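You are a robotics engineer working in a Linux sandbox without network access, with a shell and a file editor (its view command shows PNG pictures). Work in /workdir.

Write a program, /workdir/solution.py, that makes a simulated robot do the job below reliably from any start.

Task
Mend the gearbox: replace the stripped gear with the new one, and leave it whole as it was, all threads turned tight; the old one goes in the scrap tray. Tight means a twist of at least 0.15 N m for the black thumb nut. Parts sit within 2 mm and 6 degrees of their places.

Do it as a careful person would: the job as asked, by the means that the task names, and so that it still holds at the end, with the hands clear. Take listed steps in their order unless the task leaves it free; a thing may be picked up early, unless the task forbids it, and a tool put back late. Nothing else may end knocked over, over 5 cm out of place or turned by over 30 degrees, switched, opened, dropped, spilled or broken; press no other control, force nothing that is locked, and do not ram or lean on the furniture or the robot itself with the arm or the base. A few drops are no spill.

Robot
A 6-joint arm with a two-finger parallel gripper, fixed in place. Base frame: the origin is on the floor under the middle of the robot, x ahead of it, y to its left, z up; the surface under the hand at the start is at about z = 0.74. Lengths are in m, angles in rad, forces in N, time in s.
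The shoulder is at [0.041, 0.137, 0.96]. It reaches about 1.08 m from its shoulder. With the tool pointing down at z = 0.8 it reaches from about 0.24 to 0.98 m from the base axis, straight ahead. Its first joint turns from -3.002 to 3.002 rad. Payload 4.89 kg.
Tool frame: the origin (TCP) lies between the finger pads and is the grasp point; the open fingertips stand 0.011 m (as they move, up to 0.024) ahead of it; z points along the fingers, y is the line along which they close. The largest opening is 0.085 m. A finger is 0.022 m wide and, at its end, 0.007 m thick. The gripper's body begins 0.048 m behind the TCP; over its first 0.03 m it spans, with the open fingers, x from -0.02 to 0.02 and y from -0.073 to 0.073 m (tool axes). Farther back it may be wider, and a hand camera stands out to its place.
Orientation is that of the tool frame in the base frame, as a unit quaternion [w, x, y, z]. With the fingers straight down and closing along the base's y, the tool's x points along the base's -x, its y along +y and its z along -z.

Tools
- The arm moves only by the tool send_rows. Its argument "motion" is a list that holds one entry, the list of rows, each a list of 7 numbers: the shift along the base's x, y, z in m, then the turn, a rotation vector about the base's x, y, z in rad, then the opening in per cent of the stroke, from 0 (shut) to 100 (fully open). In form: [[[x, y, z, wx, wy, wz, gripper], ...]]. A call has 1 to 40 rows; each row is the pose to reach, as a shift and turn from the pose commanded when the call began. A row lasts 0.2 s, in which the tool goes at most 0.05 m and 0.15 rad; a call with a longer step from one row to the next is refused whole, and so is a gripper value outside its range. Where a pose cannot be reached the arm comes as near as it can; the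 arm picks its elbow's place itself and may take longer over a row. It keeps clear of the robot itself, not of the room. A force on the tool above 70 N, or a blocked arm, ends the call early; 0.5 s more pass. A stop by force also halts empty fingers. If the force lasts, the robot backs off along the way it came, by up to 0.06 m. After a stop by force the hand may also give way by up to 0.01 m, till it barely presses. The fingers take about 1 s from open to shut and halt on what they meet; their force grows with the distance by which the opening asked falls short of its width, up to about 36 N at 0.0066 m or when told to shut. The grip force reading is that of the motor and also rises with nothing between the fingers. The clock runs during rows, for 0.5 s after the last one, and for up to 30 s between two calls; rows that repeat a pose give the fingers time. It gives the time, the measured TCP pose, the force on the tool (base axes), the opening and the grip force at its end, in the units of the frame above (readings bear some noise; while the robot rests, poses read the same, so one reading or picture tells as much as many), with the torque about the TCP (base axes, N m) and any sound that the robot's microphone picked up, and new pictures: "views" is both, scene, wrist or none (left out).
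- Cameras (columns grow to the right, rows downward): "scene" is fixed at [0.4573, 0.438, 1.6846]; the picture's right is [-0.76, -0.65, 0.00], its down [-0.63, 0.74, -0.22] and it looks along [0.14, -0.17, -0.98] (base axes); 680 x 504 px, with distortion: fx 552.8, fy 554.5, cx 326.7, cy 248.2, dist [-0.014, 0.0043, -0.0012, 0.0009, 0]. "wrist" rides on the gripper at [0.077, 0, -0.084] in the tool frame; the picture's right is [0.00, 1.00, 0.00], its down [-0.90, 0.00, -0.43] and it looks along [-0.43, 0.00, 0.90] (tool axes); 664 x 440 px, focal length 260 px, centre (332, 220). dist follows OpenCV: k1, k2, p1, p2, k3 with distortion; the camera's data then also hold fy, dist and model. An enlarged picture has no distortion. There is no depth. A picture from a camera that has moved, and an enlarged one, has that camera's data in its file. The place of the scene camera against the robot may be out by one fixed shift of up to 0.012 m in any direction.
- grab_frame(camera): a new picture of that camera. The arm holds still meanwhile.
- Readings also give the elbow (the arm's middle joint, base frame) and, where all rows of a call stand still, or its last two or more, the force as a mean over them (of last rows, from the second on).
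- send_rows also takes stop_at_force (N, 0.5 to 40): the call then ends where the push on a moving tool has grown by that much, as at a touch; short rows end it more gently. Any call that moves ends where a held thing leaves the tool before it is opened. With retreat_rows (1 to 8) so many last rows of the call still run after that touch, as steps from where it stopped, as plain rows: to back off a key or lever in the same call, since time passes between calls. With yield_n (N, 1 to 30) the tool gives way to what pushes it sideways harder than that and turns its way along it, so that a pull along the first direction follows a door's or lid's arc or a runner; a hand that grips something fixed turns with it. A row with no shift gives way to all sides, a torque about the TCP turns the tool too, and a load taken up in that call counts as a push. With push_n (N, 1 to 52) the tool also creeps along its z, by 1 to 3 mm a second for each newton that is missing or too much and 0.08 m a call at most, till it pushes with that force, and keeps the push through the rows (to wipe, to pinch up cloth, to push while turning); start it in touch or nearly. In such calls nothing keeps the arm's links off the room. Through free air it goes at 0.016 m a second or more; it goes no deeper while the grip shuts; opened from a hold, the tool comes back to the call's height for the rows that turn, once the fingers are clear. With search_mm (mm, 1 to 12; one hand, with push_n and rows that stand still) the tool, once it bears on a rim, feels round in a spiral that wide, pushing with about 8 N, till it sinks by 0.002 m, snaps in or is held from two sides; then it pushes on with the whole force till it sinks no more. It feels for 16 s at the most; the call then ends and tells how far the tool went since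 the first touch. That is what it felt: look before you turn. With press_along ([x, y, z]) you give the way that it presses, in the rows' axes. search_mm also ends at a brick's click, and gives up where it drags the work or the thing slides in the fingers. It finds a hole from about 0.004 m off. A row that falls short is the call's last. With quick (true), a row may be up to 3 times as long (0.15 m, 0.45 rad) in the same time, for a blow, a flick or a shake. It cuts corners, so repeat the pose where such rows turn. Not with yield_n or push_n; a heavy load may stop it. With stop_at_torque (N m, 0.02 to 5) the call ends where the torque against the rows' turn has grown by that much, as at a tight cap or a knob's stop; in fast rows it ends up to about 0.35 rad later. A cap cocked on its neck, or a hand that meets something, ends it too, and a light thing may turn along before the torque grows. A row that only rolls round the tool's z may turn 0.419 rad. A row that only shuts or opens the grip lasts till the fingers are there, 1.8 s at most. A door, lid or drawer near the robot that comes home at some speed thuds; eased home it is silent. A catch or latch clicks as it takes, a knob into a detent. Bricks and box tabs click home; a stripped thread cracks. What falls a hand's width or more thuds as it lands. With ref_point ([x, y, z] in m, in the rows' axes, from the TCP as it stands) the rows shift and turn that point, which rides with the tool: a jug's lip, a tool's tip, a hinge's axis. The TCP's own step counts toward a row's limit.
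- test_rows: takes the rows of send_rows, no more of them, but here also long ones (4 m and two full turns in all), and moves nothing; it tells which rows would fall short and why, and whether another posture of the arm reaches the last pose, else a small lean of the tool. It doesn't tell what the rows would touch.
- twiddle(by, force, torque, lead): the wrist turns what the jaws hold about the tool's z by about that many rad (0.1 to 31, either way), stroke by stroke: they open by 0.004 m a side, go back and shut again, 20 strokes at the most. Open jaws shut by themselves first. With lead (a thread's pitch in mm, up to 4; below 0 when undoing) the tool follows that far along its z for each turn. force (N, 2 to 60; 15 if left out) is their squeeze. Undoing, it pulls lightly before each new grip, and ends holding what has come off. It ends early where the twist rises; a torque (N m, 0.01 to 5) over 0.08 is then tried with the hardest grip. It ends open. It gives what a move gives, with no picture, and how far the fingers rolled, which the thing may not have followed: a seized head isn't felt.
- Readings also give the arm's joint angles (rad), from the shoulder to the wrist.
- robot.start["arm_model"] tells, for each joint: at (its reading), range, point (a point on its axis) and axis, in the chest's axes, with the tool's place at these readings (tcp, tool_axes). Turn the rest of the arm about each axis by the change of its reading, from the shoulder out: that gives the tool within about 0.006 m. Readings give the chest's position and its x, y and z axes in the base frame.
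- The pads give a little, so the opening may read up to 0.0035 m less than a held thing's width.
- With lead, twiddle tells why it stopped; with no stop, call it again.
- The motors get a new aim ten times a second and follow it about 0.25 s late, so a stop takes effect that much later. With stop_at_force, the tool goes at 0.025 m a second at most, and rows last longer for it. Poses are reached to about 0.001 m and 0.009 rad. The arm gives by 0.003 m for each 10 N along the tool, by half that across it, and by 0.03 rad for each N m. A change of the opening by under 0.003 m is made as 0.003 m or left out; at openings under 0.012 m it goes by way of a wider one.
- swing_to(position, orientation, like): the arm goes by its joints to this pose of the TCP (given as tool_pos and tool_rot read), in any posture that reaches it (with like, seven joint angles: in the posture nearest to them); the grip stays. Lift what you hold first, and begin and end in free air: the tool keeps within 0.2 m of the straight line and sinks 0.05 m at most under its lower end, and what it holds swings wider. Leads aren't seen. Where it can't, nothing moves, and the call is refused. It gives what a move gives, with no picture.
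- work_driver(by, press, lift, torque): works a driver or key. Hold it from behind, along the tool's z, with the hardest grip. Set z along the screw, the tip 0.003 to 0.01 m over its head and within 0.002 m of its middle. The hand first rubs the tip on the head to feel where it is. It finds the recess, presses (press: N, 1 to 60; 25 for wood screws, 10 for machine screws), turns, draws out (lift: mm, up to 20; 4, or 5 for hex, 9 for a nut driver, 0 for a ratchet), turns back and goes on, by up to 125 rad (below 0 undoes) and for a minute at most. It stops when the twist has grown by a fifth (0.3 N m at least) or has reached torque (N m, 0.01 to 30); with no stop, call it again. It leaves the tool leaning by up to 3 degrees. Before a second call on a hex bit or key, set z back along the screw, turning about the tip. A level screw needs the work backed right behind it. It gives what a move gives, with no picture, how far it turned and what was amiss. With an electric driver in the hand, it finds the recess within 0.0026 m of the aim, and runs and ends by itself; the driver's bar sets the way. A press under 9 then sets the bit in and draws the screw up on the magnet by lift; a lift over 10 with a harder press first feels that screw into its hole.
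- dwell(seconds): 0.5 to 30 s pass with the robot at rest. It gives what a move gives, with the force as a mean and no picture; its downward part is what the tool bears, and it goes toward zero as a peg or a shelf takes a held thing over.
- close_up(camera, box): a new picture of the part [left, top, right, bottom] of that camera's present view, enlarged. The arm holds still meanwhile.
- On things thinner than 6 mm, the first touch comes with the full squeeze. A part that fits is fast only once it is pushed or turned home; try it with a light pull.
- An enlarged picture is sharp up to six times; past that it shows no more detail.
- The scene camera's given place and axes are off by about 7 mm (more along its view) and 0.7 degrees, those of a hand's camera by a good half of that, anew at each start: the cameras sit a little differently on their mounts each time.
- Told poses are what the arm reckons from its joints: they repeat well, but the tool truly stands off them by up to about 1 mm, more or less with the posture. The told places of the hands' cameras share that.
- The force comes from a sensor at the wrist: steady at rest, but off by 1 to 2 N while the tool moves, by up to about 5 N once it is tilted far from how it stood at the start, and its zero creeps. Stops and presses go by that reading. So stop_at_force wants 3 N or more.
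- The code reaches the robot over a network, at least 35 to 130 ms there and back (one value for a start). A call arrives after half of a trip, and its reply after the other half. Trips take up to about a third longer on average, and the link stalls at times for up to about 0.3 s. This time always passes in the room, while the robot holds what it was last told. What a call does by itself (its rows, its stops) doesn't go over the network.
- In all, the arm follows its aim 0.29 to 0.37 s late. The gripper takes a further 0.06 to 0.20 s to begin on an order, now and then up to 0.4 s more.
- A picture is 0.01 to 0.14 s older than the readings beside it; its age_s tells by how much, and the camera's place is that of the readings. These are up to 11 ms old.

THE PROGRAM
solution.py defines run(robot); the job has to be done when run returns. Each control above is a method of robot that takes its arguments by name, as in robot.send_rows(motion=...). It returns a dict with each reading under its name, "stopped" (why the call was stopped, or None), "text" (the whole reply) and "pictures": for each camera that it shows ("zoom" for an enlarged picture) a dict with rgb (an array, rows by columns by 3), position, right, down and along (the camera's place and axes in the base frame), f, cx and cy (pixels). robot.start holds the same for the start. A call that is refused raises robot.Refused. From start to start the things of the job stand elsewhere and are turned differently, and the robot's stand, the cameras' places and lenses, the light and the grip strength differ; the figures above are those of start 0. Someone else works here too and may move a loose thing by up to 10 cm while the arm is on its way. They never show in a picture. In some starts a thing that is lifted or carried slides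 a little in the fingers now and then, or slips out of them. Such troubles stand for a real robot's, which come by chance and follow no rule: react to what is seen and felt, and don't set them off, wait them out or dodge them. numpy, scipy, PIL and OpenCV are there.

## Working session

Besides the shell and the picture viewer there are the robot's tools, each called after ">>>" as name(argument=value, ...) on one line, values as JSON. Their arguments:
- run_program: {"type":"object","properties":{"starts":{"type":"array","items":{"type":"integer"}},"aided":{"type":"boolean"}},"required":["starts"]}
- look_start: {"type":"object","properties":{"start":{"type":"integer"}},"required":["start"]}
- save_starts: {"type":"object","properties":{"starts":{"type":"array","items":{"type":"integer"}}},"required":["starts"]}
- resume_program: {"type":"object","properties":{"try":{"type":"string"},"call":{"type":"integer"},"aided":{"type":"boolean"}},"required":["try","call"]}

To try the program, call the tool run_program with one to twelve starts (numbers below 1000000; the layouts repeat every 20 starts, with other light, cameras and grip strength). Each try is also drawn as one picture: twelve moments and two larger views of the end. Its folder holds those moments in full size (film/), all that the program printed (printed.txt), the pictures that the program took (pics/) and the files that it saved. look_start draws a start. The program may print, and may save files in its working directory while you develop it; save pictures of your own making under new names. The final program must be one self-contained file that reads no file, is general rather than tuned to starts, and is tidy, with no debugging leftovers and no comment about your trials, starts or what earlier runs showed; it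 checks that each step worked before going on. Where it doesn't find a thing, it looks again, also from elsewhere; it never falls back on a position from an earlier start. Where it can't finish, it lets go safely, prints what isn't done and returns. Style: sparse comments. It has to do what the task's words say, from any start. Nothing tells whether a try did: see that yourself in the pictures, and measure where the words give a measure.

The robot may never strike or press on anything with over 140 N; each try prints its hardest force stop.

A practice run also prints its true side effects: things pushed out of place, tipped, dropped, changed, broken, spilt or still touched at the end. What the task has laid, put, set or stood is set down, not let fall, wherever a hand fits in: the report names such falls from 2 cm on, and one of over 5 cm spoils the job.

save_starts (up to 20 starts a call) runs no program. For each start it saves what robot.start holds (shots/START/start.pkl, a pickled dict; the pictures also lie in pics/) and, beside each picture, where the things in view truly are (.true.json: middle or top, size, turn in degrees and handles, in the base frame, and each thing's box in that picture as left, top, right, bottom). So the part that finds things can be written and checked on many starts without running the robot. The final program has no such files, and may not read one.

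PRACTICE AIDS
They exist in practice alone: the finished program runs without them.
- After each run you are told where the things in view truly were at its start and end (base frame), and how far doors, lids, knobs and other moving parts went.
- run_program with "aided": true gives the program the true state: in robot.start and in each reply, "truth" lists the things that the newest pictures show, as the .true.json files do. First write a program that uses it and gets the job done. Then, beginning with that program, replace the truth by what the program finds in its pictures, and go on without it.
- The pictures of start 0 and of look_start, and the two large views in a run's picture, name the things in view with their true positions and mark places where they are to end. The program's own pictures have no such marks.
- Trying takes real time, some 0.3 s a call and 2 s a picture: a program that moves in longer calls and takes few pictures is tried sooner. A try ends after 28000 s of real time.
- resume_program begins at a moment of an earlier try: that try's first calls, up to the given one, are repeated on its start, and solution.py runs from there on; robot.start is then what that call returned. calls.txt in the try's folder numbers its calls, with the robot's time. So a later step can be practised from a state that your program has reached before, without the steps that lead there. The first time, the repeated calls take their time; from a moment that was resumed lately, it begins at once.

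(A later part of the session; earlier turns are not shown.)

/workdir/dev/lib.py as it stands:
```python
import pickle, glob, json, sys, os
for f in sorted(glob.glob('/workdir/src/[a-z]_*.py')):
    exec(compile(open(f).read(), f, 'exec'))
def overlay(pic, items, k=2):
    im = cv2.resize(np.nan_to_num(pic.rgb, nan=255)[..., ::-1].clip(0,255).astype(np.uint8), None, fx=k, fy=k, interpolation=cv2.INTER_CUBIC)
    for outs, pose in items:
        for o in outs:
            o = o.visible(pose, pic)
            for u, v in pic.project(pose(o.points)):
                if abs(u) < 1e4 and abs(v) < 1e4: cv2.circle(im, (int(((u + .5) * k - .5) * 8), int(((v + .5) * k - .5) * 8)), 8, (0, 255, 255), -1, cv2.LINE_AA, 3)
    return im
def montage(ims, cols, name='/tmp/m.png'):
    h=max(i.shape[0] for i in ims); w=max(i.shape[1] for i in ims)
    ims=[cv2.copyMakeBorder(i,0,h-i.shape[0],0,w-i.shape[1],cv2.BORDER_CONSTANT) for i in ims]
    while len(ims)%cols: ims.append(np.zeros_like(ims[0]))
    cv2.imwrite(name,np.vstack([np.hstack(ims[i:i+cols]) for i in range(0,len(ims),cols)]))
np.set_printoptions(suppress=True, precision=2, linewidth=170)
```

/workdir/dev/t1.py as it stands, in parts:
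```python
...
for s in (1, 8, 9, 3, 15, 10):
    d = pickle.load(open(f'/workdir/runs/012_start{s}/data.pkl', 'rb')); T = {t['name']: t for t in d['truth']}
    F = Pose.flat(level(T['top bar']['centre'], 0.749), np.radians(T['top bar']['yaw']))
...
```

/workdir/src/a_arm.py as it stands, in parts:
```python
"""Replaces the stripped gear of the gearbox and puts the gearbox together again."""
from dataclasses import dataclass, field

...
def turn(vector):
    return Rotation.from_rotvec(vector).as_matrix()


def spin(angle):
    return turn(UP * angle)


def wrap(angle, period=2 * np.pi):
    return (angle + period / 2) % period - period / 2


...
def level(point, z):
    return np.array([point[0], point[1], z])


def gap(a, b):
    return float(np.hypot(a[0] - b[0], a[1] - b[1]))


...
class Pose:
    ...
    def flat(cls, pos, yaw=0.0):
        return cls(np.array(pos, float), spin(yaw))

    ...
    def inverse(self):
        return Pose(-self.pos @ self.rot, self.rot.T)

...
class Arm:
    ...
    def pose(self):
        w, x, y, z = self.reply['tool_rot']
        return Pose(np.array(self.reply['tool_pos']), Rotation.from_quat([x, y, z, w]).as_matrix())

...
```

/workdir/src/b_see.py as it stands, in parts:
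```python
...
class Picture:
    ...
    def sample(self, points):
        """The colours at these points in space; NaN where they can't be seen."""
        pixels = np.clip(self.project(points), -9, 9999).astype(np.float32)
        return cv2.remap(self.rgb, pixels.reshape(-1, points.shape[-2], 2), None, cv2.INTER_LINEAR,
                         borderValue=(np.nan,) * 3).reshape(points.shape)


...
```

View /tmp/m.png

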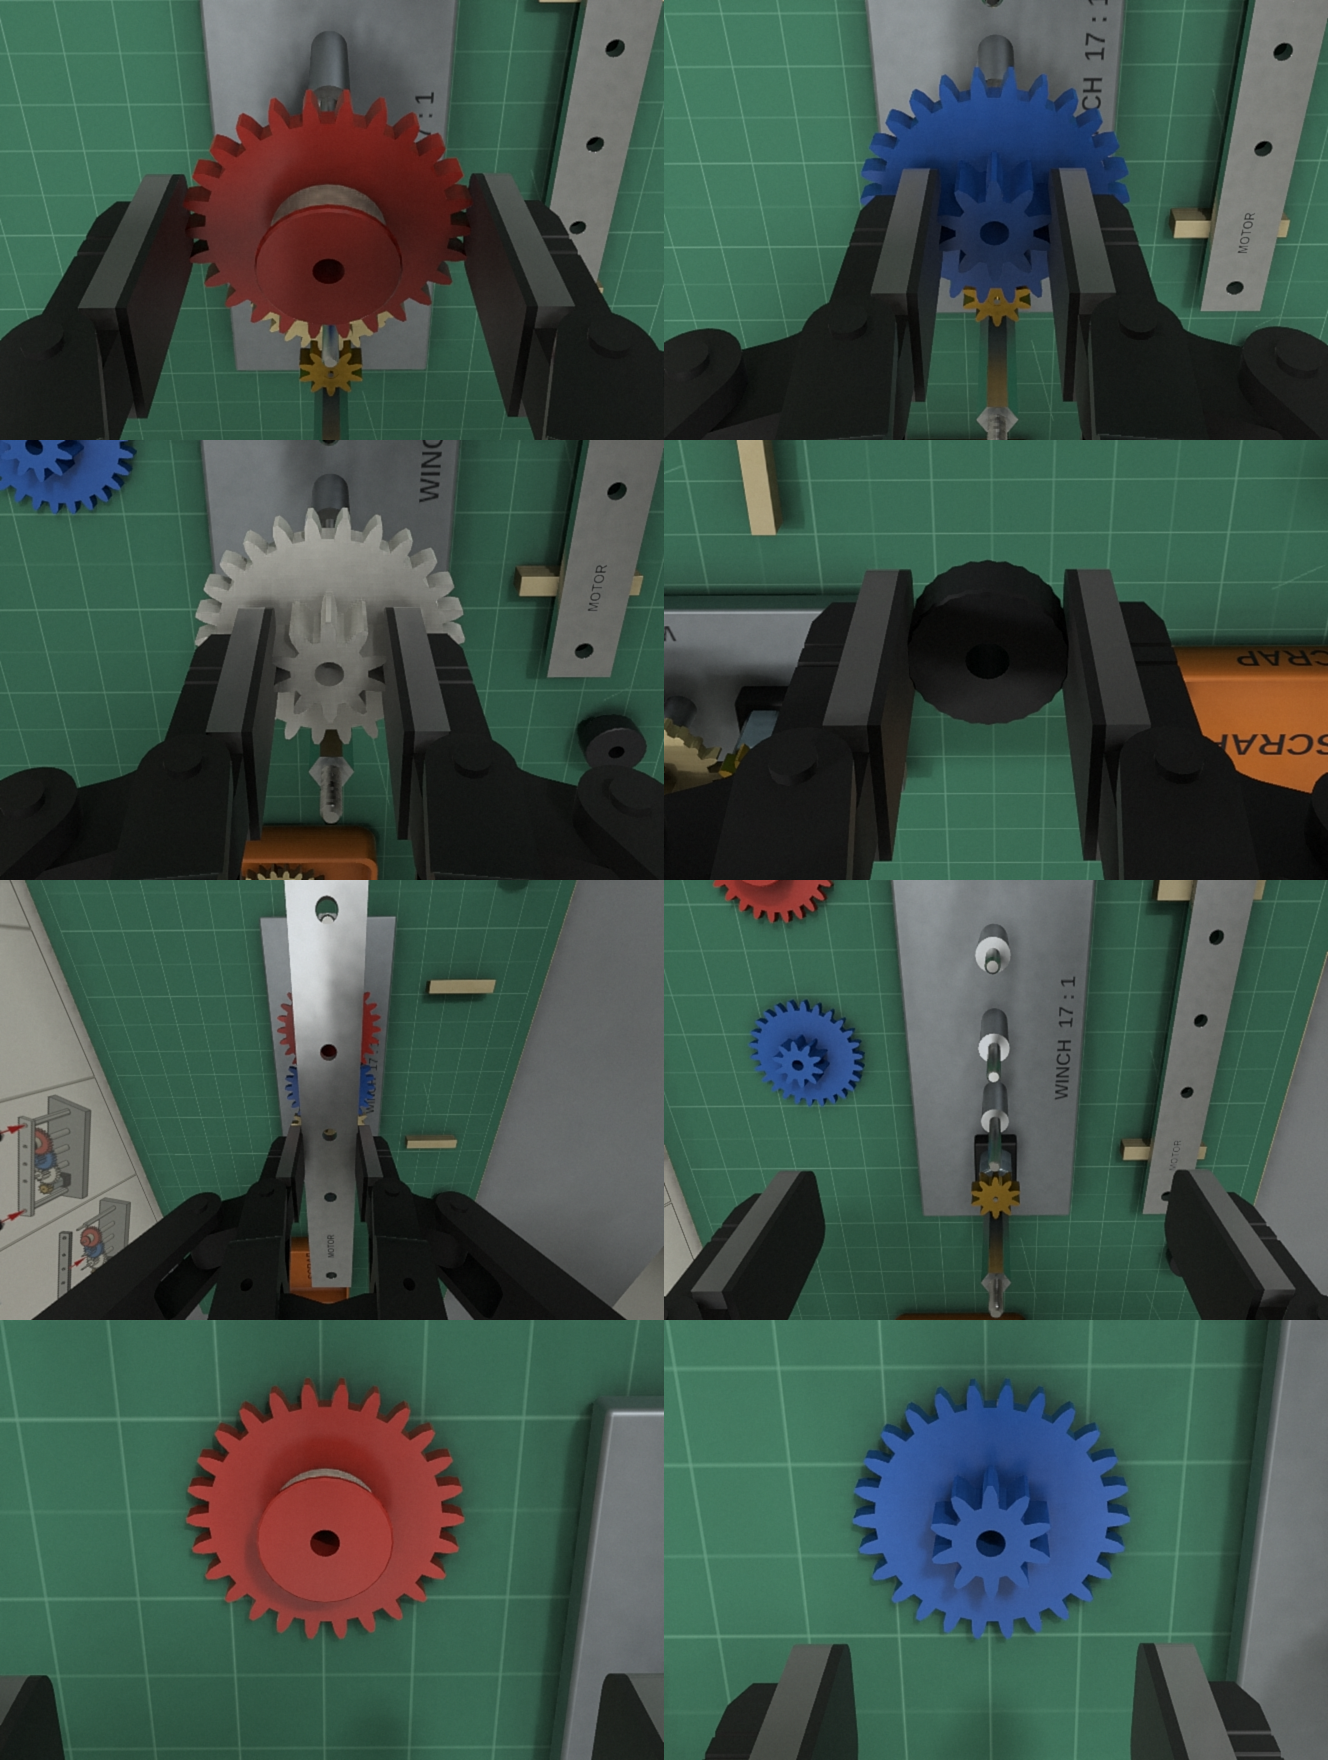

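```bash
cd /workdir && cat > /tmp/g.py <<'E'
exec(open('/workdir/dev/lib.py').read())
for s in range(20):
    T={}
    for t in json.load(open(f'shots/{s}/pics/000_scene.true.json'))['things']+json.load(open(f'shots/{s}/pics/000_wrist.true.json'))['things']:
        T.setdefault(t['name'],t)
    st=pickle.load(open(f'shots/{s}/start.pkl','rb'))
    if s==0:
        for k,t in T.items(): print({a:b for a,b in t.items() if a!='box'})
    if 'top bar' not in T: print(s,'no bar',list(T)); continue
    F=Pose.flat(level(T['top bar']['centre'],0),np.radians(T['top bar']['yaw'])).inverse()
    print(s, np.array(st['tool_pos']), round(st['joint angles'][-1],2), T['top bar']['centre'], T['top bar']['yaw'], *[ (F(T[k]['centre'])*1e3).round().astype(int) if k in T else None for k in ('stripped gear','blue gear','red drum gear','new gear')], np.array(st['pictures']['scene']['position']))
E
python3 /tmp/g.py
```

```text
{'name': 'new gear', 'centre': [0.605, 0.108, 0.757], 'size': [0.055, 0.055, 0.016], 'yaw': -41.0, 'tilt': 0, 'foot_top_z': [0.749, 0.765]}
{'name': 'blue gear', 'centre': [0.667, 0.29, 0.806], 'size': [0.055, 0.055, 0.016], 'yaw': -90.0, 'tilt': 0, 'foot_top_z': [0.798, 0.814]}
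{'name': 'red drum gear', 'centre': [0.667, 0.253, 0.813], 'size': [0.055, 0.055, 0.016], 'yaw': -90.0, 'tilt': 0, 'foot_top_z': [0.805, 0.821]}
{'name': 'top bar', 'centre': [0.667, 0.3, 0.824], 'size': [0.204, 0.024, 0.005], 'yaw': -90.0, 'tilt': 0, 'foot_top_z': [0.822, 0.827]}
{'name': 'black thumb nut', 'centre': [0.667, 0.39, 0.834], 'size': [0.025, 0.024, 0.014], 'yaw': -90.0, 'tilt': 0, 'foot_top_z': [0.827, 0.841]}
{'name': 'stripped gear', 'centre': [0.668, 0.326, 0.799], 'size': [0.055, 0.052, 0.016], 'yaw': -90.0, 'tilt': 0, 'foot_top_z': [0.791, 0.807]}
{'name': 'scrap', 'top': [0.692, 0.545, 0.753], 'size': [0.094, 0.084], 'yaw': -90.0}
{'name': 'motor pinion', 'centre': [0.667, 0.363, 0.794], 'moves': 'turns', 'axis': [0.0, 0.0, 1.0], 'pivot': [0.667, 0.363, 0.791], 'now': -0.0, 'shut_open': [0.0, 360.0]}
{'name': 'gearbox frame', 'centre': [0.667, 0.3, 0.793], 'size': [0.21, 0.084, 0.089], 'yaw': -90.0, 'tilt': 0, 'foot_top_z': [0.749, 0.838]}
{'name': 'gearbox project board', 'centre': [0.682, 0.3, 0.75], 'size': [0.72, 0.34, 0.021], 'yaw': -90.0, 'tilt': 0, 'foot_top_z': [0.74, 0.761]}
0 [0.52 0.2  1.05] 0.13 [0.667, 0.3, 0.824] -90.0 [-26   1 799] [ 10   0 806] [ 47   0 813] [192 -62 757] [0.46 0.44 1.68]
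1 [0.42 0.31 1.01] 0.42 [0.617, 0.4, 0.824] -90.0 [-27   1 799] [ 10   0 806] [ 46   0 813] [223  61 757] [0.37 0.2  1.65]
2 [ 0.47 -0.13  1.07] -0.62 [0.617, 0.3, 0.824] -90.0 [-27   1 799] [ 10   0 806] [ 46   0 813] [224 -37 757] [0.41 0.13 1.72]
3 [0.42 0.19 1.05] 0.15 [0.617, 0.35, 0.824] -90.0 [-26   1 799] [ 10   0 806] [ 47   0 813] [159   0 757] [0.38 0.53 1.63]
4 [0.14 0.44 1.09] 1.08 [0.617, 0.4, 0.824] -90.0 [-26   1 799] [ 10   0 806] [ 47   0 813] [225 -21 757] [0.35 0.12 1.7 ]
5 [0.26 0.51 1.02] 0.95 [0.617, 0.35, 0.824] -90.0 [-26   1 799] [ 10   0 806] [ 47   0 813] [267  40 757] [0.24 0.44 1.66]
6 [0.41 0.28 1.09] 0.37 [0.617, 0.45, 0.824] -90.0 [-26   1 799] [ 10   0 806] [ 47   0 813] [285  50 757] [0.31 0.88 1.55]
7 [0.51 0.37 1.  ] 0.46 [0.617, 0.35, 0.824] -90.0 [-27   1 799] [ 10   0 806] [ 46   0 813] [202 -48 757] [ 0.19 -0.18  1.31]
8 [ 0.56 -0.01  1.07] -0.29 [0.717, 0.45, 0.824] -90.0 [-26   1 799] [ 10   0 806] [ 47   0 813] [168  -4 757] [0.5  0.37 1.76]
9 [0.41 0.48 1.07] 0.72 [0.295, 0.648, 0.824] -45.0 [-27   1 799] [ 10   0 806] [ 46   1 813] [244 -13 757] [0.   0.6  1.66]
10 [0.46 0.44 1.07] 0.61 [0.667, 0.4, 0.824] -90.0 [-26   1 799] [ 10   0 806] [ 47   0 813] [202  16 757] [0.49 0.61 1.67]
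11 [0.63 0.06 1.02] -0.14 [0.717, 0.3, 0.824] -90.0 [-27   1 799] [ 10   0 806] [ 46   0 813] [231   1 757] [0.4  0.49 1.98]
12 [0.52 0.21 1.01] 0.15 [0.617, 0.3, 0.824] -90.0 [-26   1 799] [ 10   0 806] [ 47   0 813] [220 -30 757] [0.32 0.49 1.64]
13 [0.59 0.16 1.04] 0.06 [0.617, 0.4, 0.824] -90.0 [-26   1 799] [ 10   0 806] [ 47   0 813] [252  24 757] [0.39 0.58 1.66]
14 [0.56 0.18 1.07] 0.08 [0.617, 0.35, 0.824] -90.0 [-26   1 799] [ 10   0 806] [ 47   0 813] [184 -22 757] [0.31 0.3  1.64]
15 [0.24 0.37 1.04] 0.79 [0.617, 0.5, 0.824] -90.0 [-27   1 799] [ 10   0 806] [ 46   0 813] [281  40 757] [0.4  0.37 1.72]
16 [0.6  0.09 1.01] -0.08 [0.667, 0.35, 0.824] -90.0 [-27   1 799] [ 10   0 806] [ 46   0 813] [277  14 757] [0.4  0.55 1.65]
17 [0.09 0.45 1.05] 1.2 [0.617, 0.4, 0.824] -90.0 [-26   1 799] [ 10   0 806] [ 47   0 813] [228 -39 757] [0.23 0.7  2.07]
18 [0.25 0.39 1.09] 0.81 [0.617, 0.4, 0.824] -90.0 [-26   1 799] [ 10   0 806] [ 47   0 813] [255  28 757] [0.21 0.33 1.67]
19 [ 0.55 -0.09  1.  ] -0.45 [0.617, 0.2, 0.824] -90.0 [-27   1 799] [ 10   0 806] [ 46   0 813] [232  32 757] [0.36 0.14 1.67]
```

```bash
cd /workdir && cat > /tmp/o.py <<'E'
exec(open('/workdir/dev/lib.py').read())
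ims=[]
def ortho(p,c,z,h=0.034,n=600):
    g=np.linspace(-h,h,n); P=np.stack([*np.meshgrid(g+c[0],-g+c[1]),np.full((n,n),z)],-1)
    im=np.nan_to_num(p.sample(P))[...,::-1].clip(0,255).astype(np.uint8).copy()
    return im
def load(f): return Picture(pickle.load(open(f'/workdir/runs/{f[:3]}_start0/{f[4:]}.pkl','rb')))
for f,c,z in [('007/blue_put',(0.76,0.31),0.755),('007/blue_put',(0.76,0.31),0.765),('007/red_put',(0.76,0.22),0.765),('004/put0',(0.55,0.44),0.763)]:
    ims.append(ortho(load(f),c,z))
montage(ims,2)
E
python3 /tmp/o.py
```

```text
(no output)
```

View /tmp/m.png

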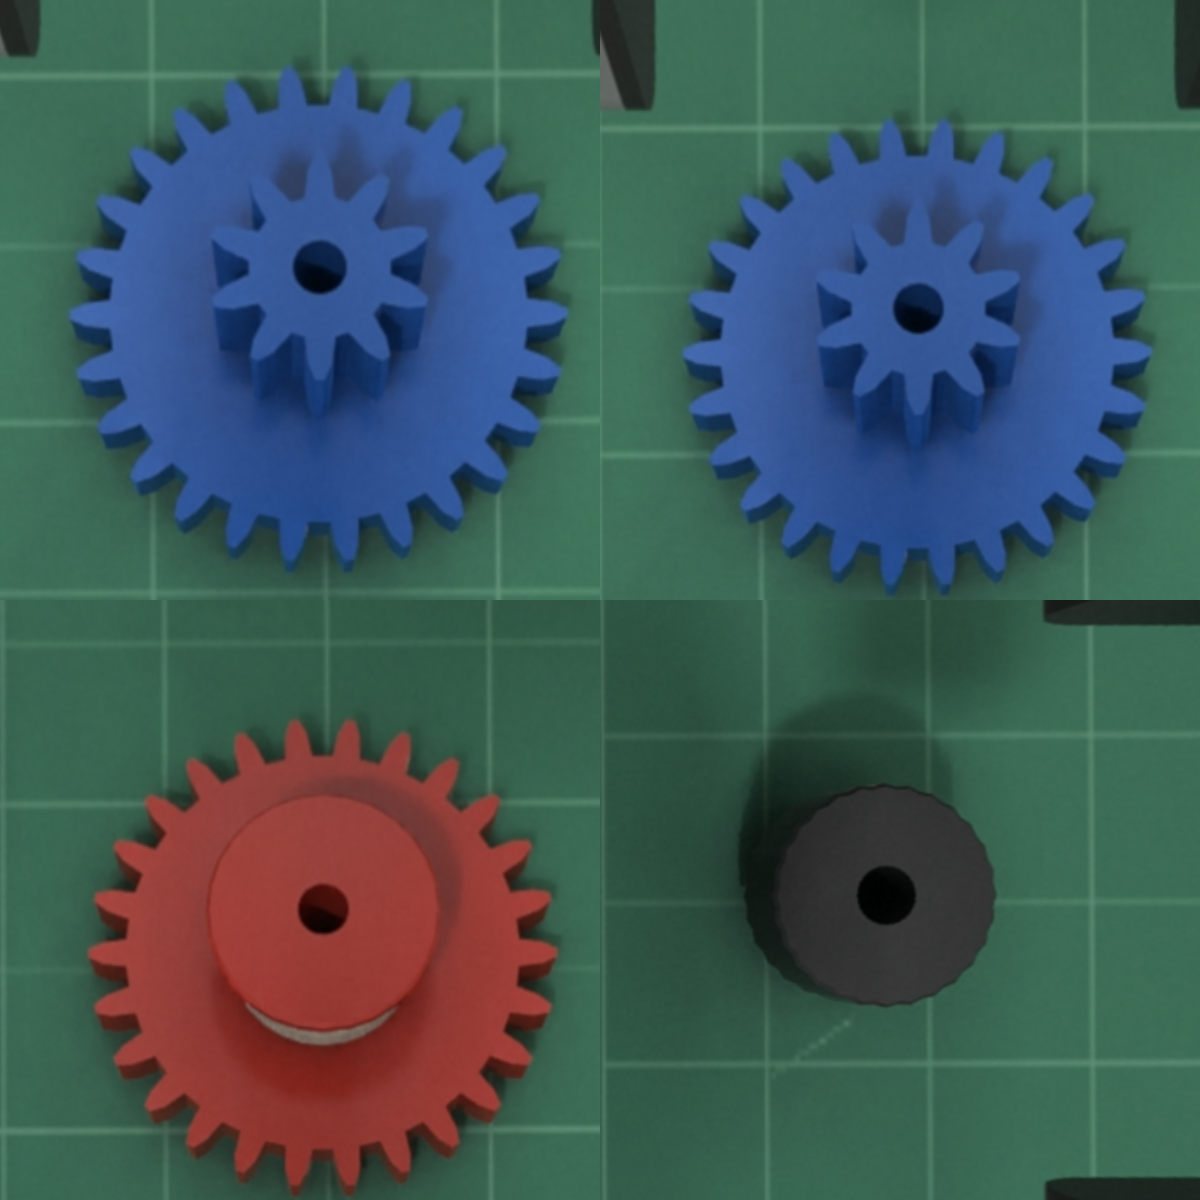

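```bash
cd /workdir && cat > src/b_see.py <<'E'


# ---------------------------------------------------------------- pictures and edges

def greenness(rgb):
    return (2 * rgb[..., 1] - rgb[..., 0] - rgb[..., 2]) / (rgb.sum(-1) + 12)


# Edge channels, scaled so that a clear edge is a step of about 1. Single ones fall outwards.
CHANNELS = {
    'colour': lambda rgb: rgb / 80,
    'bright': lambda rgb: rgb.mean(-1, keepdims=True) / 50,
    'dark': lambda rgb: -rgb.mean(-1, keepdims=True) / 45,
    'off mat': lambda rgb: -greenness(rgb)[..., None] / 0.22,
}


class Picture:
    def __init__(self, data, correction=None):
        self.rgb = cv2.GaussianBlur(data['rgb'].astype(np.float32), (0, 0), 0.6)
        axes = np.c_[data['right'], data['down'], data['along']]
        self.told = Pose(np.array(data['position']), Rotation.from_matrix(axes).as_matrix())
        self.camera = self.told * correction if correction else self.told
        self.f = data['f']
        self.centre = np.array([data['cx'], data['cy']]) - 0.5

    def rays(self, points):
        local = (points - self.camera.pos) @ self.camera.rot
        return local / np.maximum(local[..., 2:], 1e-3)

    def project(self, points):
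        return np.clip(self.rays(points)[..., :2] * self.f + self.centre, -2e4, 2e4).astype(np.float32)

    def sample(self, points):
        """The colours at these points in space; NaN where they can't be seen."""
        pixels = self.project(points).reshape(-1, points.shape[-2], 2)
        return cv2.remap(self.rgb, pixels, None, cv2.INTER_LINEAR, borderValue=(np.nan,) * 3).reshape(points.shape)

    def blank(self):
        return np.zeros(self.rgb.shape[:2], np.uint8)

    def hide(self, corners):
        hull = cv2.convexHull(np.round(self.project(corners)).astype(np.int32))
        self.rgb[cv2.fillConvexPoly(self.blank(), hull, 1) > 0] = np.nan


@dataclass
class Outline:
    """Points on level edges of a thing, with their outward normals, in the thing's own frame."""
    points: np.ndarray
    normals: np.ndarray
    channel: str

    @classmethod
    def around(cls, corners, levels, channel, spacing=1.0):
        """The corners run counterclockwise."""
        points, normals = [], []
        for a, b in zip(corners, np.roll(corners, -1, 0)):
            count = max(1, round(gap(a, b) / spacing))
            points += [level(a + (b - a) * (k + 0.5) / count, z) for k in range(count) for z in levels]
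            normals += [np.array([b[1] - a[1], a[0] - b[0], 0]) / gap(a, b)] * (count * len(levels))
        return cls(np.array(points), np.array(normals), channel)

    def only(self, keep):
        return Outline(self.points[keep], self.normals[keep], self.channel)


@dataclass
class Shape:
    """A prism whose rim shows against the background, and further edges on top of it."""
    corners: np.ndarray
    bottom: float
    top: float
    rim: Outline
    marks: list = field(default_factory=list)

    def slices(self, count=9):
        return [np.c_[self.corners, np.full(len(self.corners), z)]
                for z in np.linspace(self.bottom, self.top, count)]

    def outlines(self, pose, picture):
        covered = picture.blank()
        for corners in self.slices():
            cv2.fillPoly(covered, [np.round(picture.project(pose(corners)) * 16).astype(np.int32)], 1, shift=4)
        pixel = np.linalg.norm(pose.pos - picture.camera.pos) / picture.f
        beyond = picture.project(pose(self.rim.points + 2.2 * pixel * self.rim.normals))
        bare = cv2.remap(covered, beyond[None], None, cv2.INTER_NEAREST)[0] == 0
        return [self.rim.only(bare), *self.marks]


def rectangle(length, width, at=0.0):
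    return np.array([[1, 1], [-1, 1], [-1, -1], [1, -1]]) * [length / 2, width / 2] + [at, 0]


def ring(radius, count=32, at=0.0):
    angles = np.arange(count) * 2 * np.pi / count
    return np.c_[at + radius * np.cos(angles), radius * np.sin(angles)]


def cogs(count, profile, phase=0.0):
    """A toothed wheel; profile lists (radius, half thickness) from root to tip."""
    tooth = [(r, -t) for r, t in profile] + list(profile[::-1])
    tooth = np.array([[np.sqrt(r * r - t * t), t, 0] for r, t in tooth])
    return np.vstack([tooth @ spin(2 * np.pi * (k + phase) / count).T for k in range(count)])[:, :2]


def block(x, y, z):
    return np.array([[a, b, c] for a in x for b in y for c in z])


def span(reach, step):
    count = round(reach / step)
    return np.arange(-count, count + 1) * step


def strength(change):
    return change[..., 0] if change.shape[-1] == 1 else np.linalg.norm(change, axis=-1)


def best_pose(picture, outlines, poses, shifts, blur):
    """Of these poses, each with every shift, the one whose outlines lie on the clearest edges."""
    scores = np.zeros((len(poses), len(shifts)))
    for row, pose in zip(scores, poses):
        for outline in (o for o in outlines if len(o.points)):
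            inner, outer = (CHANNELS[outline.channel](picture.sample(
                pose(outline.points + side * blur * outline.normals) + shifts[:, None])) for side in (-1, 1))
            row += np.nan_to_num(np.clip(strength(inner - outer), -0.6, 0.6)).sum(1)
    pose, shift = np.unravel_index(np.argmax(scores), scores.shape)
    return Pose(poses[pose].pos + shifts[shift], poses[pose].rot)


@dataclass
class Edges:
    """The edges found in a picture near a thing's outlines."""
    picture: Picture
    points: np.ndarray
    normals: np.ndarray
    rays: np.ndarray
    sought: int

    @classmethod
    def find(cls, picture, outlines, pose, reach):
        pixel = np.linalg.norm(pose.pos - picture.camera.pos) / picture.f
        step = pixel / 2
        offsets = span(reach + 4 * pixel, step)
        found, sought = [np.zeros((3, 0, 3))], 0
        for outline in (o for o in outlines if len(o.points)):
            lines = pose(outline.points[:, None] + offsets[:, None] * outline.normals[:, None])
            values = CHANNELS[outline.channel](picture.sample(lines))
            slope = strength(-ndimage.gaussian_filter1d(values, 2, 1, order=1, truncate=3))[:, 6:-6] * 8
            seen = np.isfinite(slope).all(1)
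            sought += seen.sum()
            slope = np.nan_to_num(slope)
            peak = np.argmax(slope * (1 - 0.3 * (offsets[6:-6] / offsets[-7]) ** 2), 1)
            rows, inside = np.arange(len(peak)), np.clip(peak, 1, slope.shape[1] - 2)
            a, b, c = (slope[rows, inside + k] for k in (-1, 0, 1))
            offset = offsets[inside + 6] + step * np.clip((a - c) / np.minimum(2 * (a - 2 * b + c), -1e-6), -1, 1)
            good = seen & (peak == inside) & (b > 0.2)
            points, normals = outline.points[good], outline.normals[good]
            found.append((points, normals, picture.rays(pose(points + offset[good, None] * normals))))
        return cls(picture, *(np.vstack(part) for part in zip(*found)), sought)

    def misfit(self, pose, camera=None):
        """How far each edge lies outside the outline, in mm."""
        eye = pose.inverse() * (camera or self.picture.camera)
        rays = self.rays @ eye.rot.T
        hits = eye.pos + rays * ((self.points[:, 2] - eye.pos[2]) / rays[:, 2])[:, None]
        return 1e3 * ((hits - self.points) * self.normals).sum(1)

    def support(self, pose):
        """The share of the visible outline that lies on an edge."""
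        return (np.abs(self.misfit(pose)) < 0.35).sum() / max(self.sought, 30)


def softened(misfit, scale):
    return misfit / (1 + (misfit / scale) ** 2) ** 0.4


def fit(picture, shape, pose, slack, reaches):
    """Refines a pose on the edges. slack: how far it may move along and turn about its own axes."""
    slack = np.array(slack, float)
    start, step = pose, np.zeros(6)

    def moved(step):
        return start * Pose(step[:3] * slack[:3], turn(step[3:] * slack[3:]))

    for reach in reaches:
        edges = Edges.find(picture, shape.outlines(pose, picture), pose, reach)
        step = least_squares(lambda s: np.r_[softened(edges.misfit(moved(s)), 300 * reach), 0.4 * s], step).x
        pose = moved(step)
    return pose, edges


class Map:
    """A picture laid flat on a level plane and sorted by colour."""
    STEP = 0.002

    def __init__(self, picture, centre, reach):
        line = span(reach, self.STEP)
        self.centre, self.reach = np.array(centre), line[-1]
        self.points = self.centre + np.stack(np.meshgrid(line, line, [0]), -1)[:, :, 0]
        rgb = picture.sample(self.points)
        self.seen = np.isfinite(rgb).all(-1)
        hue, richness, value = cv2.split(cv2.cvtColor(np.nan_to_num(rgb), cv2.COLOR_RGB2HSV))

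        def tinted(middle, spread, least):
            return (np.abs(wrap(hue - middle, 360)) < spread) & (richness > least)

        mat = tinted(148, 27, 0.2)
        value = value / (np.median(value[mat]) if mat.any() else 110)
        self.masks = {
            'mat': mat,
            'off mat': self.seen & ~mat,
            'red': tinted(0, 13, 0.3),
            'orange': tinted(22, 12, 0.55),
            'tan': tinted(38, 16, 0.2) & (richness < 0.55),
            'blue': tinted(220, 22, 0.3),
            'white': (richness < 0.22) & (value > 1.25),
            'grey': (richness < 0.22) & (value > 0.7),
            'black': self.seen & ~mat & (richness < 0.4) & (value < 0.85),
        }

    def board(self):
        """The area that the mat covers."""
        solid = cv2.morphologyEx(self.masks['mat'].astype(np.uint8), cv2.MORPH_OPEN, np.ones((5, 5), np.uint8))
        labels, count = ndimage.label(solid)
        sizes = np.bincount(labels.ravel())[1:]
        if not count:
            return solid > 0
        pixels = cv2.findNonZero(np.isin(labels, 1 + np.flatnonzero(sizes > 0.2 * sizes.max())).astype(np.uint8))
        return cv2.fillConvexPoly(np.zeros_like(solid), cv2.convexHull(pixels), 1) > 0

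    def read(self, image, points):
        columns, rows = ((np.asarray(points)[..., :2] - self.centre[:2] + self.reach) / self.STEP).T
        return ndimage.map_coordinates(image.astype(float), [rows, columns], order=1).T

    def matches(self, colour, patches, yaws=(0.0,), least=0.5):
        """The poses on the board at which these patches, but not their surroundings, have the colour; best first."""
        half = int(max(np.linalg.norm(p, axis=1).max() for p in patches) / self.STEP) + 8
        mask, scores = self.masks[colour].astype(np.float32), []
        for yaw in yaws:
            inside = np.zeros((2 * half + 1,) * 2, np.uint8)
            for patch in patches:
                pixels = patch @ spin(yaw)[:2, :2].T / self.STEP + half
                cv2.fillPoly(inside, [np.round(pixels * 16).astype(np.int32)], 1, shift=4)
            away = ndimage.distance_transform_edt(inside == 0)
            band = (away > 1.5) & (away < 6)
            scores.append(cv2.filter2D(mask, -1, inside / inside.sum() - band / band.sum(),
                                       borderType=cv2.BORDER_CONSTANT))
        score, turns = np.max(scores, 0) * self.board(), np.argmax(scores, 0)
        found = []
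        while len(found) < 3 and score.max() > least:
            peak = np.unravel_index(np.argmax(score), score.shape)
            found.append(Pose.flat(self.points[peak], yaws[turns[peak]]))
            print('   match', colour, round(float(score.max()), 2)) if DEBUG else None
            score[np.linalg.norm(self.points - self.points[peak], axis=-1) < 0.03] = 0
        return found
E
cat > src/c_parts.py <<'E'


# ---------------------------------------------------------------- the gearbox
# Its frame has its origin on the board under its middle, x along the bar towards the red gear.

BOARD_LEVEL = 0.749
STUDS = (0.09, -0.09)
SHAFTS = (-0.0265, 0.01, 0.0465)
GEAR_SEATS = (0.042, 0.049, 0.056)
BAR_SEAT, NUT_SEAT, SHAFT_TIP, STUD_TIP = 0.073, 0.078, 0.077, 0.089
REST_TOP, TRAY_FLOOR, TRAY_RIM = 0.0085, 0.004, 0.02
DISC_PITCH, PINION_PITCH = 2 * np.pi / 26, 2 * np.pi / 10
THREAD_PITCH = 0.001

PLATE = rectangle(0.21, 0.084)
BAR = rectangle(0.204, 0.024)
TRAY = rectangle(0.1, 0.09)
RESTS = [rectangle(0.008, 0.04, at) for at in (-0.05, 0.05)]
DISC = cogs(26, [(0.0235, 0.0014), (0.0252, 0.00135), (0.0268, 0.00092), (0.028, 0.00038)], phase=0.5)
PINION = cogs(10, [(0.0075, 0.00125), (0.0094, 0.0014), (0.0109, 0.0009), (0.012, 0.00025)])
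KNURL = ring(0.01225, 48)


def hole(radius, z, at=0.0):
    return Outline.around(ring(radius, 16, at), [z], 'dark')


def bar_holes(z):
    return [hole(0.0029, z, at) for at in SHAFTS]


def gear_shape(crown):
    marks = [Outline.around(crown, [0.016], 'bright'), hole(0.00285, 0.016)]
    return Shape(DISC, 0, 0.006, Outline.around(DISC, [0, 0.006], 'colour'), marks)


def gearbox_shape():
    sides = Outline.around(rectangle(0.13, 0.024), [NUT_SEAT], 'bright', 0.004)
    return replace(FRAME, marks=[sides.only(sides.normals[:, 0] == 0), *bar_holes(NUT_SEAT)])


FRAME = Shape(PLATE, 0, 0.0112, Outline.around(PLATE, [0.0112], 'off mat', 0.0025))
GEARBOX = gearbox_shape()
COMPOUND_GEAR = gear_shape(PINION)
DRUM_GEAR = gear_shape(ring(0.013))
NUT = Shape(KNURL, 0.0045, 0.014, Outline.around(KNURL, [0.0045, 0.014], 'colour'), [hole(0.0033, 0.014)])
TOP_BAR = Shape(BAR, 0, 0.005, Outline.around(BAR, [0, 0.005], 'colour', 0.003),
                bar_holes(0.005) + [hole(0.0033, 0.005, at) for at in STUDS])
E
sed -i 's/^from dataclasses import dataclass, field/from dataclasses import dataclass, field, replace/' src/a_arm.py
cat > dev/lib.py <<'E'
import pickle, glob, json, sys, os, time
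DEBUG = False
for f in sorted(glob.glob('/workdir/src/[a-z]_*.py')):
    exec(compile(open(f).read(), f, 'exec'))
def overlay(pic, items, k=1):
    im = cv2.resize(np.nan_to_num(pic.rgb, nan=128)[..., ::-1].clip(0,255).astype(np.uint8), None, fx=k, fy=k, interpolation=cv2.INTER_CUBIC)
    for shape, pose in items:
        for o in shape.outlines(pose, pic):
            for u, v in pic.project(pose(o.points)):
                if abs(u) < 1e4 and abs(v) < 1e4: cv2.circle(im, (int(((u + .5) * k - .5) * 8), int(((v + .5) * k - .5) * 8)), 8, (0, 255, 255), -1, cv2.LINE_AA, 3)
    return im
def montage(ims, cols, name='/tmp/m.png'):
    h=max(i.shape[0] for i in ims); w=max(i.shape[1] for i in ims)
    ims=[cv2.copyMakeBorder(i,0,h-i.shape[0],0,w-i.shape[1],cv2.BORDER_CONSTANT) for i in ims]
    while len(ims)%cols: ims.append(np.zeros_like(ims[0]))
    cv2.imwrite(name,np.vstack([np.hstack(ims[i:i+cols]) for i in range(0,len(ims),cols)]))
def six(p): return np.r_[p.pos * 1e3, Rotation.from_matrix(p.rot).as_rotvec() * 1e3].round(1)
np.set_printoptions(suppress=True, precision=2, linewidth=170)
E
cat > dev/t2.py <<'E'
exec(open('/workdir/dev/lib.py').read())
DEBUG=False
for s in range(20):
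    st=pickle.load(open(f'shots/{s}/start.pkl','rb'))
    T={t['name']:t for t in json.load(open(f'shots/{s}/pics/000_scene.true.json'))['things']}
    if s==0: print(st.keys(), {k:v for k,v in st['pictures']['wrist'].items() if k!='rgb'}, st['tool_rot'])
    t0=time.time()
    m=Map(Picture(st['pictures']['scene']), [0.3,0.2,0.755], 0.9)
    b=m.board(); c=m.points[b].mean(0)
    F=Pose.flat(level(T['top bar']['centre'],0),np.radians(T['top bar']['yaw'])).inverse()
    print(s, 'dist' in st['pictures']['wrist'], round(st['pictures']['wrist']['f']), F(c)[:2]*1e3, b.sum()*4e-6, round(time.time()-t0,1))
DEBUG=True
for s in (1,8,9,3,15,10):
    d = pickle.load(open(f'/workdir/runs/012_start{s}/data.pkl', 'rb')); T = {t['name']: t for t in d['truth']}
    F = Pose.flat(level(T['top bar']['centre'], 0.749), np.radians(T['top bar']['yaw']))
    p=Picture(d['over']); t0=time.time()
    m=Map(p,F([0,0,0.011]),0.45)
    for col,pat,yaws,tr in [('off mat',[PLATE],span(np.pi/2,0.05),'gearbox frame'),('white',[ring(0.024)],[0],'new gear'),('orange',[TRAY],span(np.pi/2,0.1),'scrap'),('tan',RESTS,span(np.pi/2,0.05),'gearbox frame')]:
        for q in m.matches(col,pat,yaws,0.3): print(s,tr,(F.inverse()(q.pos)-F.inverse()(T[tr].get('centre') or T[tr]['top']))[:2]*1e3, round(np.degrees(q.yaw)))
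    print(time.time()-t0)
E
python3 dev/t2.py
```

```text
dict_keys(['stopped', 'text', 't', 'tool_pos', 'tool_rot', 'contact_force', 'wrist_torque', 'grip_width', 'grip_force', 'joint angles', 'elbow', 'chest position', 'chest axes', 'pictures', 'arm_model']) {'position': array([0.45, 0.2 , 1.14]), 'right': array([-0.,  1., -0.]), 'down': array([0.9 , 0.  , 0.43]), 'along': array([ 0.43, -0.  , -0.9 ]), 'f': 260.4, 'cx': 332.0, 'cy': 220.0, 'age_s': 0.107} [0.0, -0.001, 1.0, -0.001]
0 False 260 [ 5.84 34.79] 0.236092 0.2
1 False 260 [-35.    34.41] 0.23356 0.1
2 False 260 [-0.7  10.66] 0.24265599999999998 0.1
3 False 260 [-3.13 25.92] 0.240176 0.1
4 False 260 [-11.27  17.88] 0.24356799999999998 0.1
5 False 260 [2.24 1.31] 0.23106 0.1
6 False 260 [ 2.1  35.95] 0.24109999999999998 0.1
7 False 260 [-12.15  21.79] 0.22854 0.1
8 False 260 [12.85 20.2 ] 0.2422 0.1
9 False 260 [-3.98 19.42] 0.24012399999999998 0.1
10 False 260 [-0.31 12.82] 0.23804399999999998 0.1
11 False 260 [-18.6   10.31] 0.24216 0.1
12 False 260 [-1.64 16.64] 0.23535199999999998 0.1
13 False 260 [-1.44 23.81] 0.248772 0.1
14 False 260 [-30.91  16.26] 0.226432 0.1
15 False 260 [-9.73 20.09] 0.241036 0.1
16 False 260 [ 1.27 -7.4 ] 0.23446799999999998 0.1
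17 False 260 [-0.9   7.93] 0.24037599999999998 0.1
18 False 260 [12.19  0.23] 0.23296799999999998 0.1
19 False 260 [-2.33 28.65] 0.24032799999999999 0.1
   match off mat 0.88
   match off mat 0.77
   match off mat 0.77
1 gearbox frame [-2. -4.] -89
1 gearbox frame [28. -4.] -89
1 gearbox frame [-32.  -4.] -89
   match white 0.92
   match white 0.57
   match white 0.55
1 new gear [-1. -3.] 0
1 new gear [-143.  -47.] 0
1 new gear [-305.  -51.] 0
   match orange 0.86
   match orange 0.54
   match orange 0.52
1 scrap [-9. -5.] 92
1 scrap [21. -5.] -92
1 scrap [-39.  -5.] 92
   match tan 0.53
   match tan 0.5
   match tan 0.5
1 gearbox frame [-46. -68.] -11
1 gearbox frame [ -16. -100.] 89
1 gearbox frame [-116. -100.] -89
1.6099238395690918
   match off mat 0.88
   match off mat 0.76
   match off mat 0.72Traceback (most recent call last):
  File "/workdir/dev/t2.py", line 19, in <module>
    for q in m.matches(col,pat,yaws,0.3): print(s,tr,(F.inverse()(q.pos)-F.inverse()(T[tr].get('centre') or T[tr]['top']))[:2]*1e3, round(np.degrees(q.yaw)))
                                                                                     ~^^^^
KeyError: 'gearbox frame'
```

```bash
cd /workdir && cat > dev/t2.py <<'E'
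exec(open('/workdir/dev/lib.py').read())
ims=[]
pal={'red':(0,0,255),'orange':(0,128,255),'tan':(100,200,230),'blue':(255,0,0),'grey':(128,128,128),'white':(255,255,255),'black':(0,0,0)}
for s in (1,8,9,3,15,10):
    d = pickle.load(open(f'/workdir/runs/012_start{s}/data.pkl', 'rb')); T = {t['name']: t for t in d['truth']}
    print(d['cal1']['tool_rot'], d['cal1']['tool_pos'], list(d['cal1']['right']), list(d['cal1']['position']))
    F = Pose.flat(level(T['top bar']['centre'], 0.749), np.radians(T['top bar']['yaw']))
    p=Picture(d['over']); t0=time.time()
    m=Map(p,F([0,0,0.008]),0.36)
    rgb=np.nan_to_num(p.sample(m.points)).astype(np.uint8)[...,::-1]
    c=np.full_like(rgb,(255,0,255)); c[m.masks['mat']]=(0,120,0)
    for k,v in pal.items(): c[m.masks[k]]=v
    c[~m.board()]//=2
    ims+= [rgb[:,70:290].copy(), c[:,70:290]]
montage([cv2.resize(i,None,fx=1.5,fy=1.5,interpolation=cv2.INTER_NEAREST) for i in ims],4)
E
python3 dev/t2.py
```

```text
[-0.001, 0.708, -0.706, 0.001] [0.6167, 0.4297, 0.8798] [np.float64(-1.0), np.float64(-0.0043), np.float64(-0.0013)] [np.float64(0.6151), np.float64(0.3516), np.float64(0.9649)]
[-0.001, 0.708, -0.707, -0.001] [0.7166, 0.4801, 0.8798] [np.float64(-1.0), np.float64(0.0), np.float64(-0.0009)] [np.float64(0.7182), np.float64(0.4027), np.float64(0.9646)]
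[-0.002, 0.924, -0.382, 0.001] [0.2739, 0.6688, 0.8802] [np.float64(-0.7063), np.float64(-0.7079), np.float64(-0.0046)] [np.float64(0.3269), np.float64(0.6146), np.float64(0.9651)]
[0.0, 0.708, -0.706, 0.0] [0.617, 0.3794, 0.8802] [np.float64(-1.0), np.float64(0.0023), np.float64(-0.0008)] [np.float64(0.6168), np.float64(0.3045), np.float64(0.9649)]
[-0.001, 0.708, -0.706, -0.001] [0.6169, 0.5301, 0.8799] [np.float64(-1.0), np.float64(-0.0016), np.float64(-0.0002)] [np.float64(0.6176), np.float64(0.4543), np.float64(0.9642)]
[-0.001, 0.709, -0.705, 0.001] [0.6667, 0.4295, 0.88] [np.float64(-1.0), np.float64(-0.005), np.float64(-0.0014)] [np.float64(0.6655), np.float64(0.3521), np.float64(0.9647)]
```

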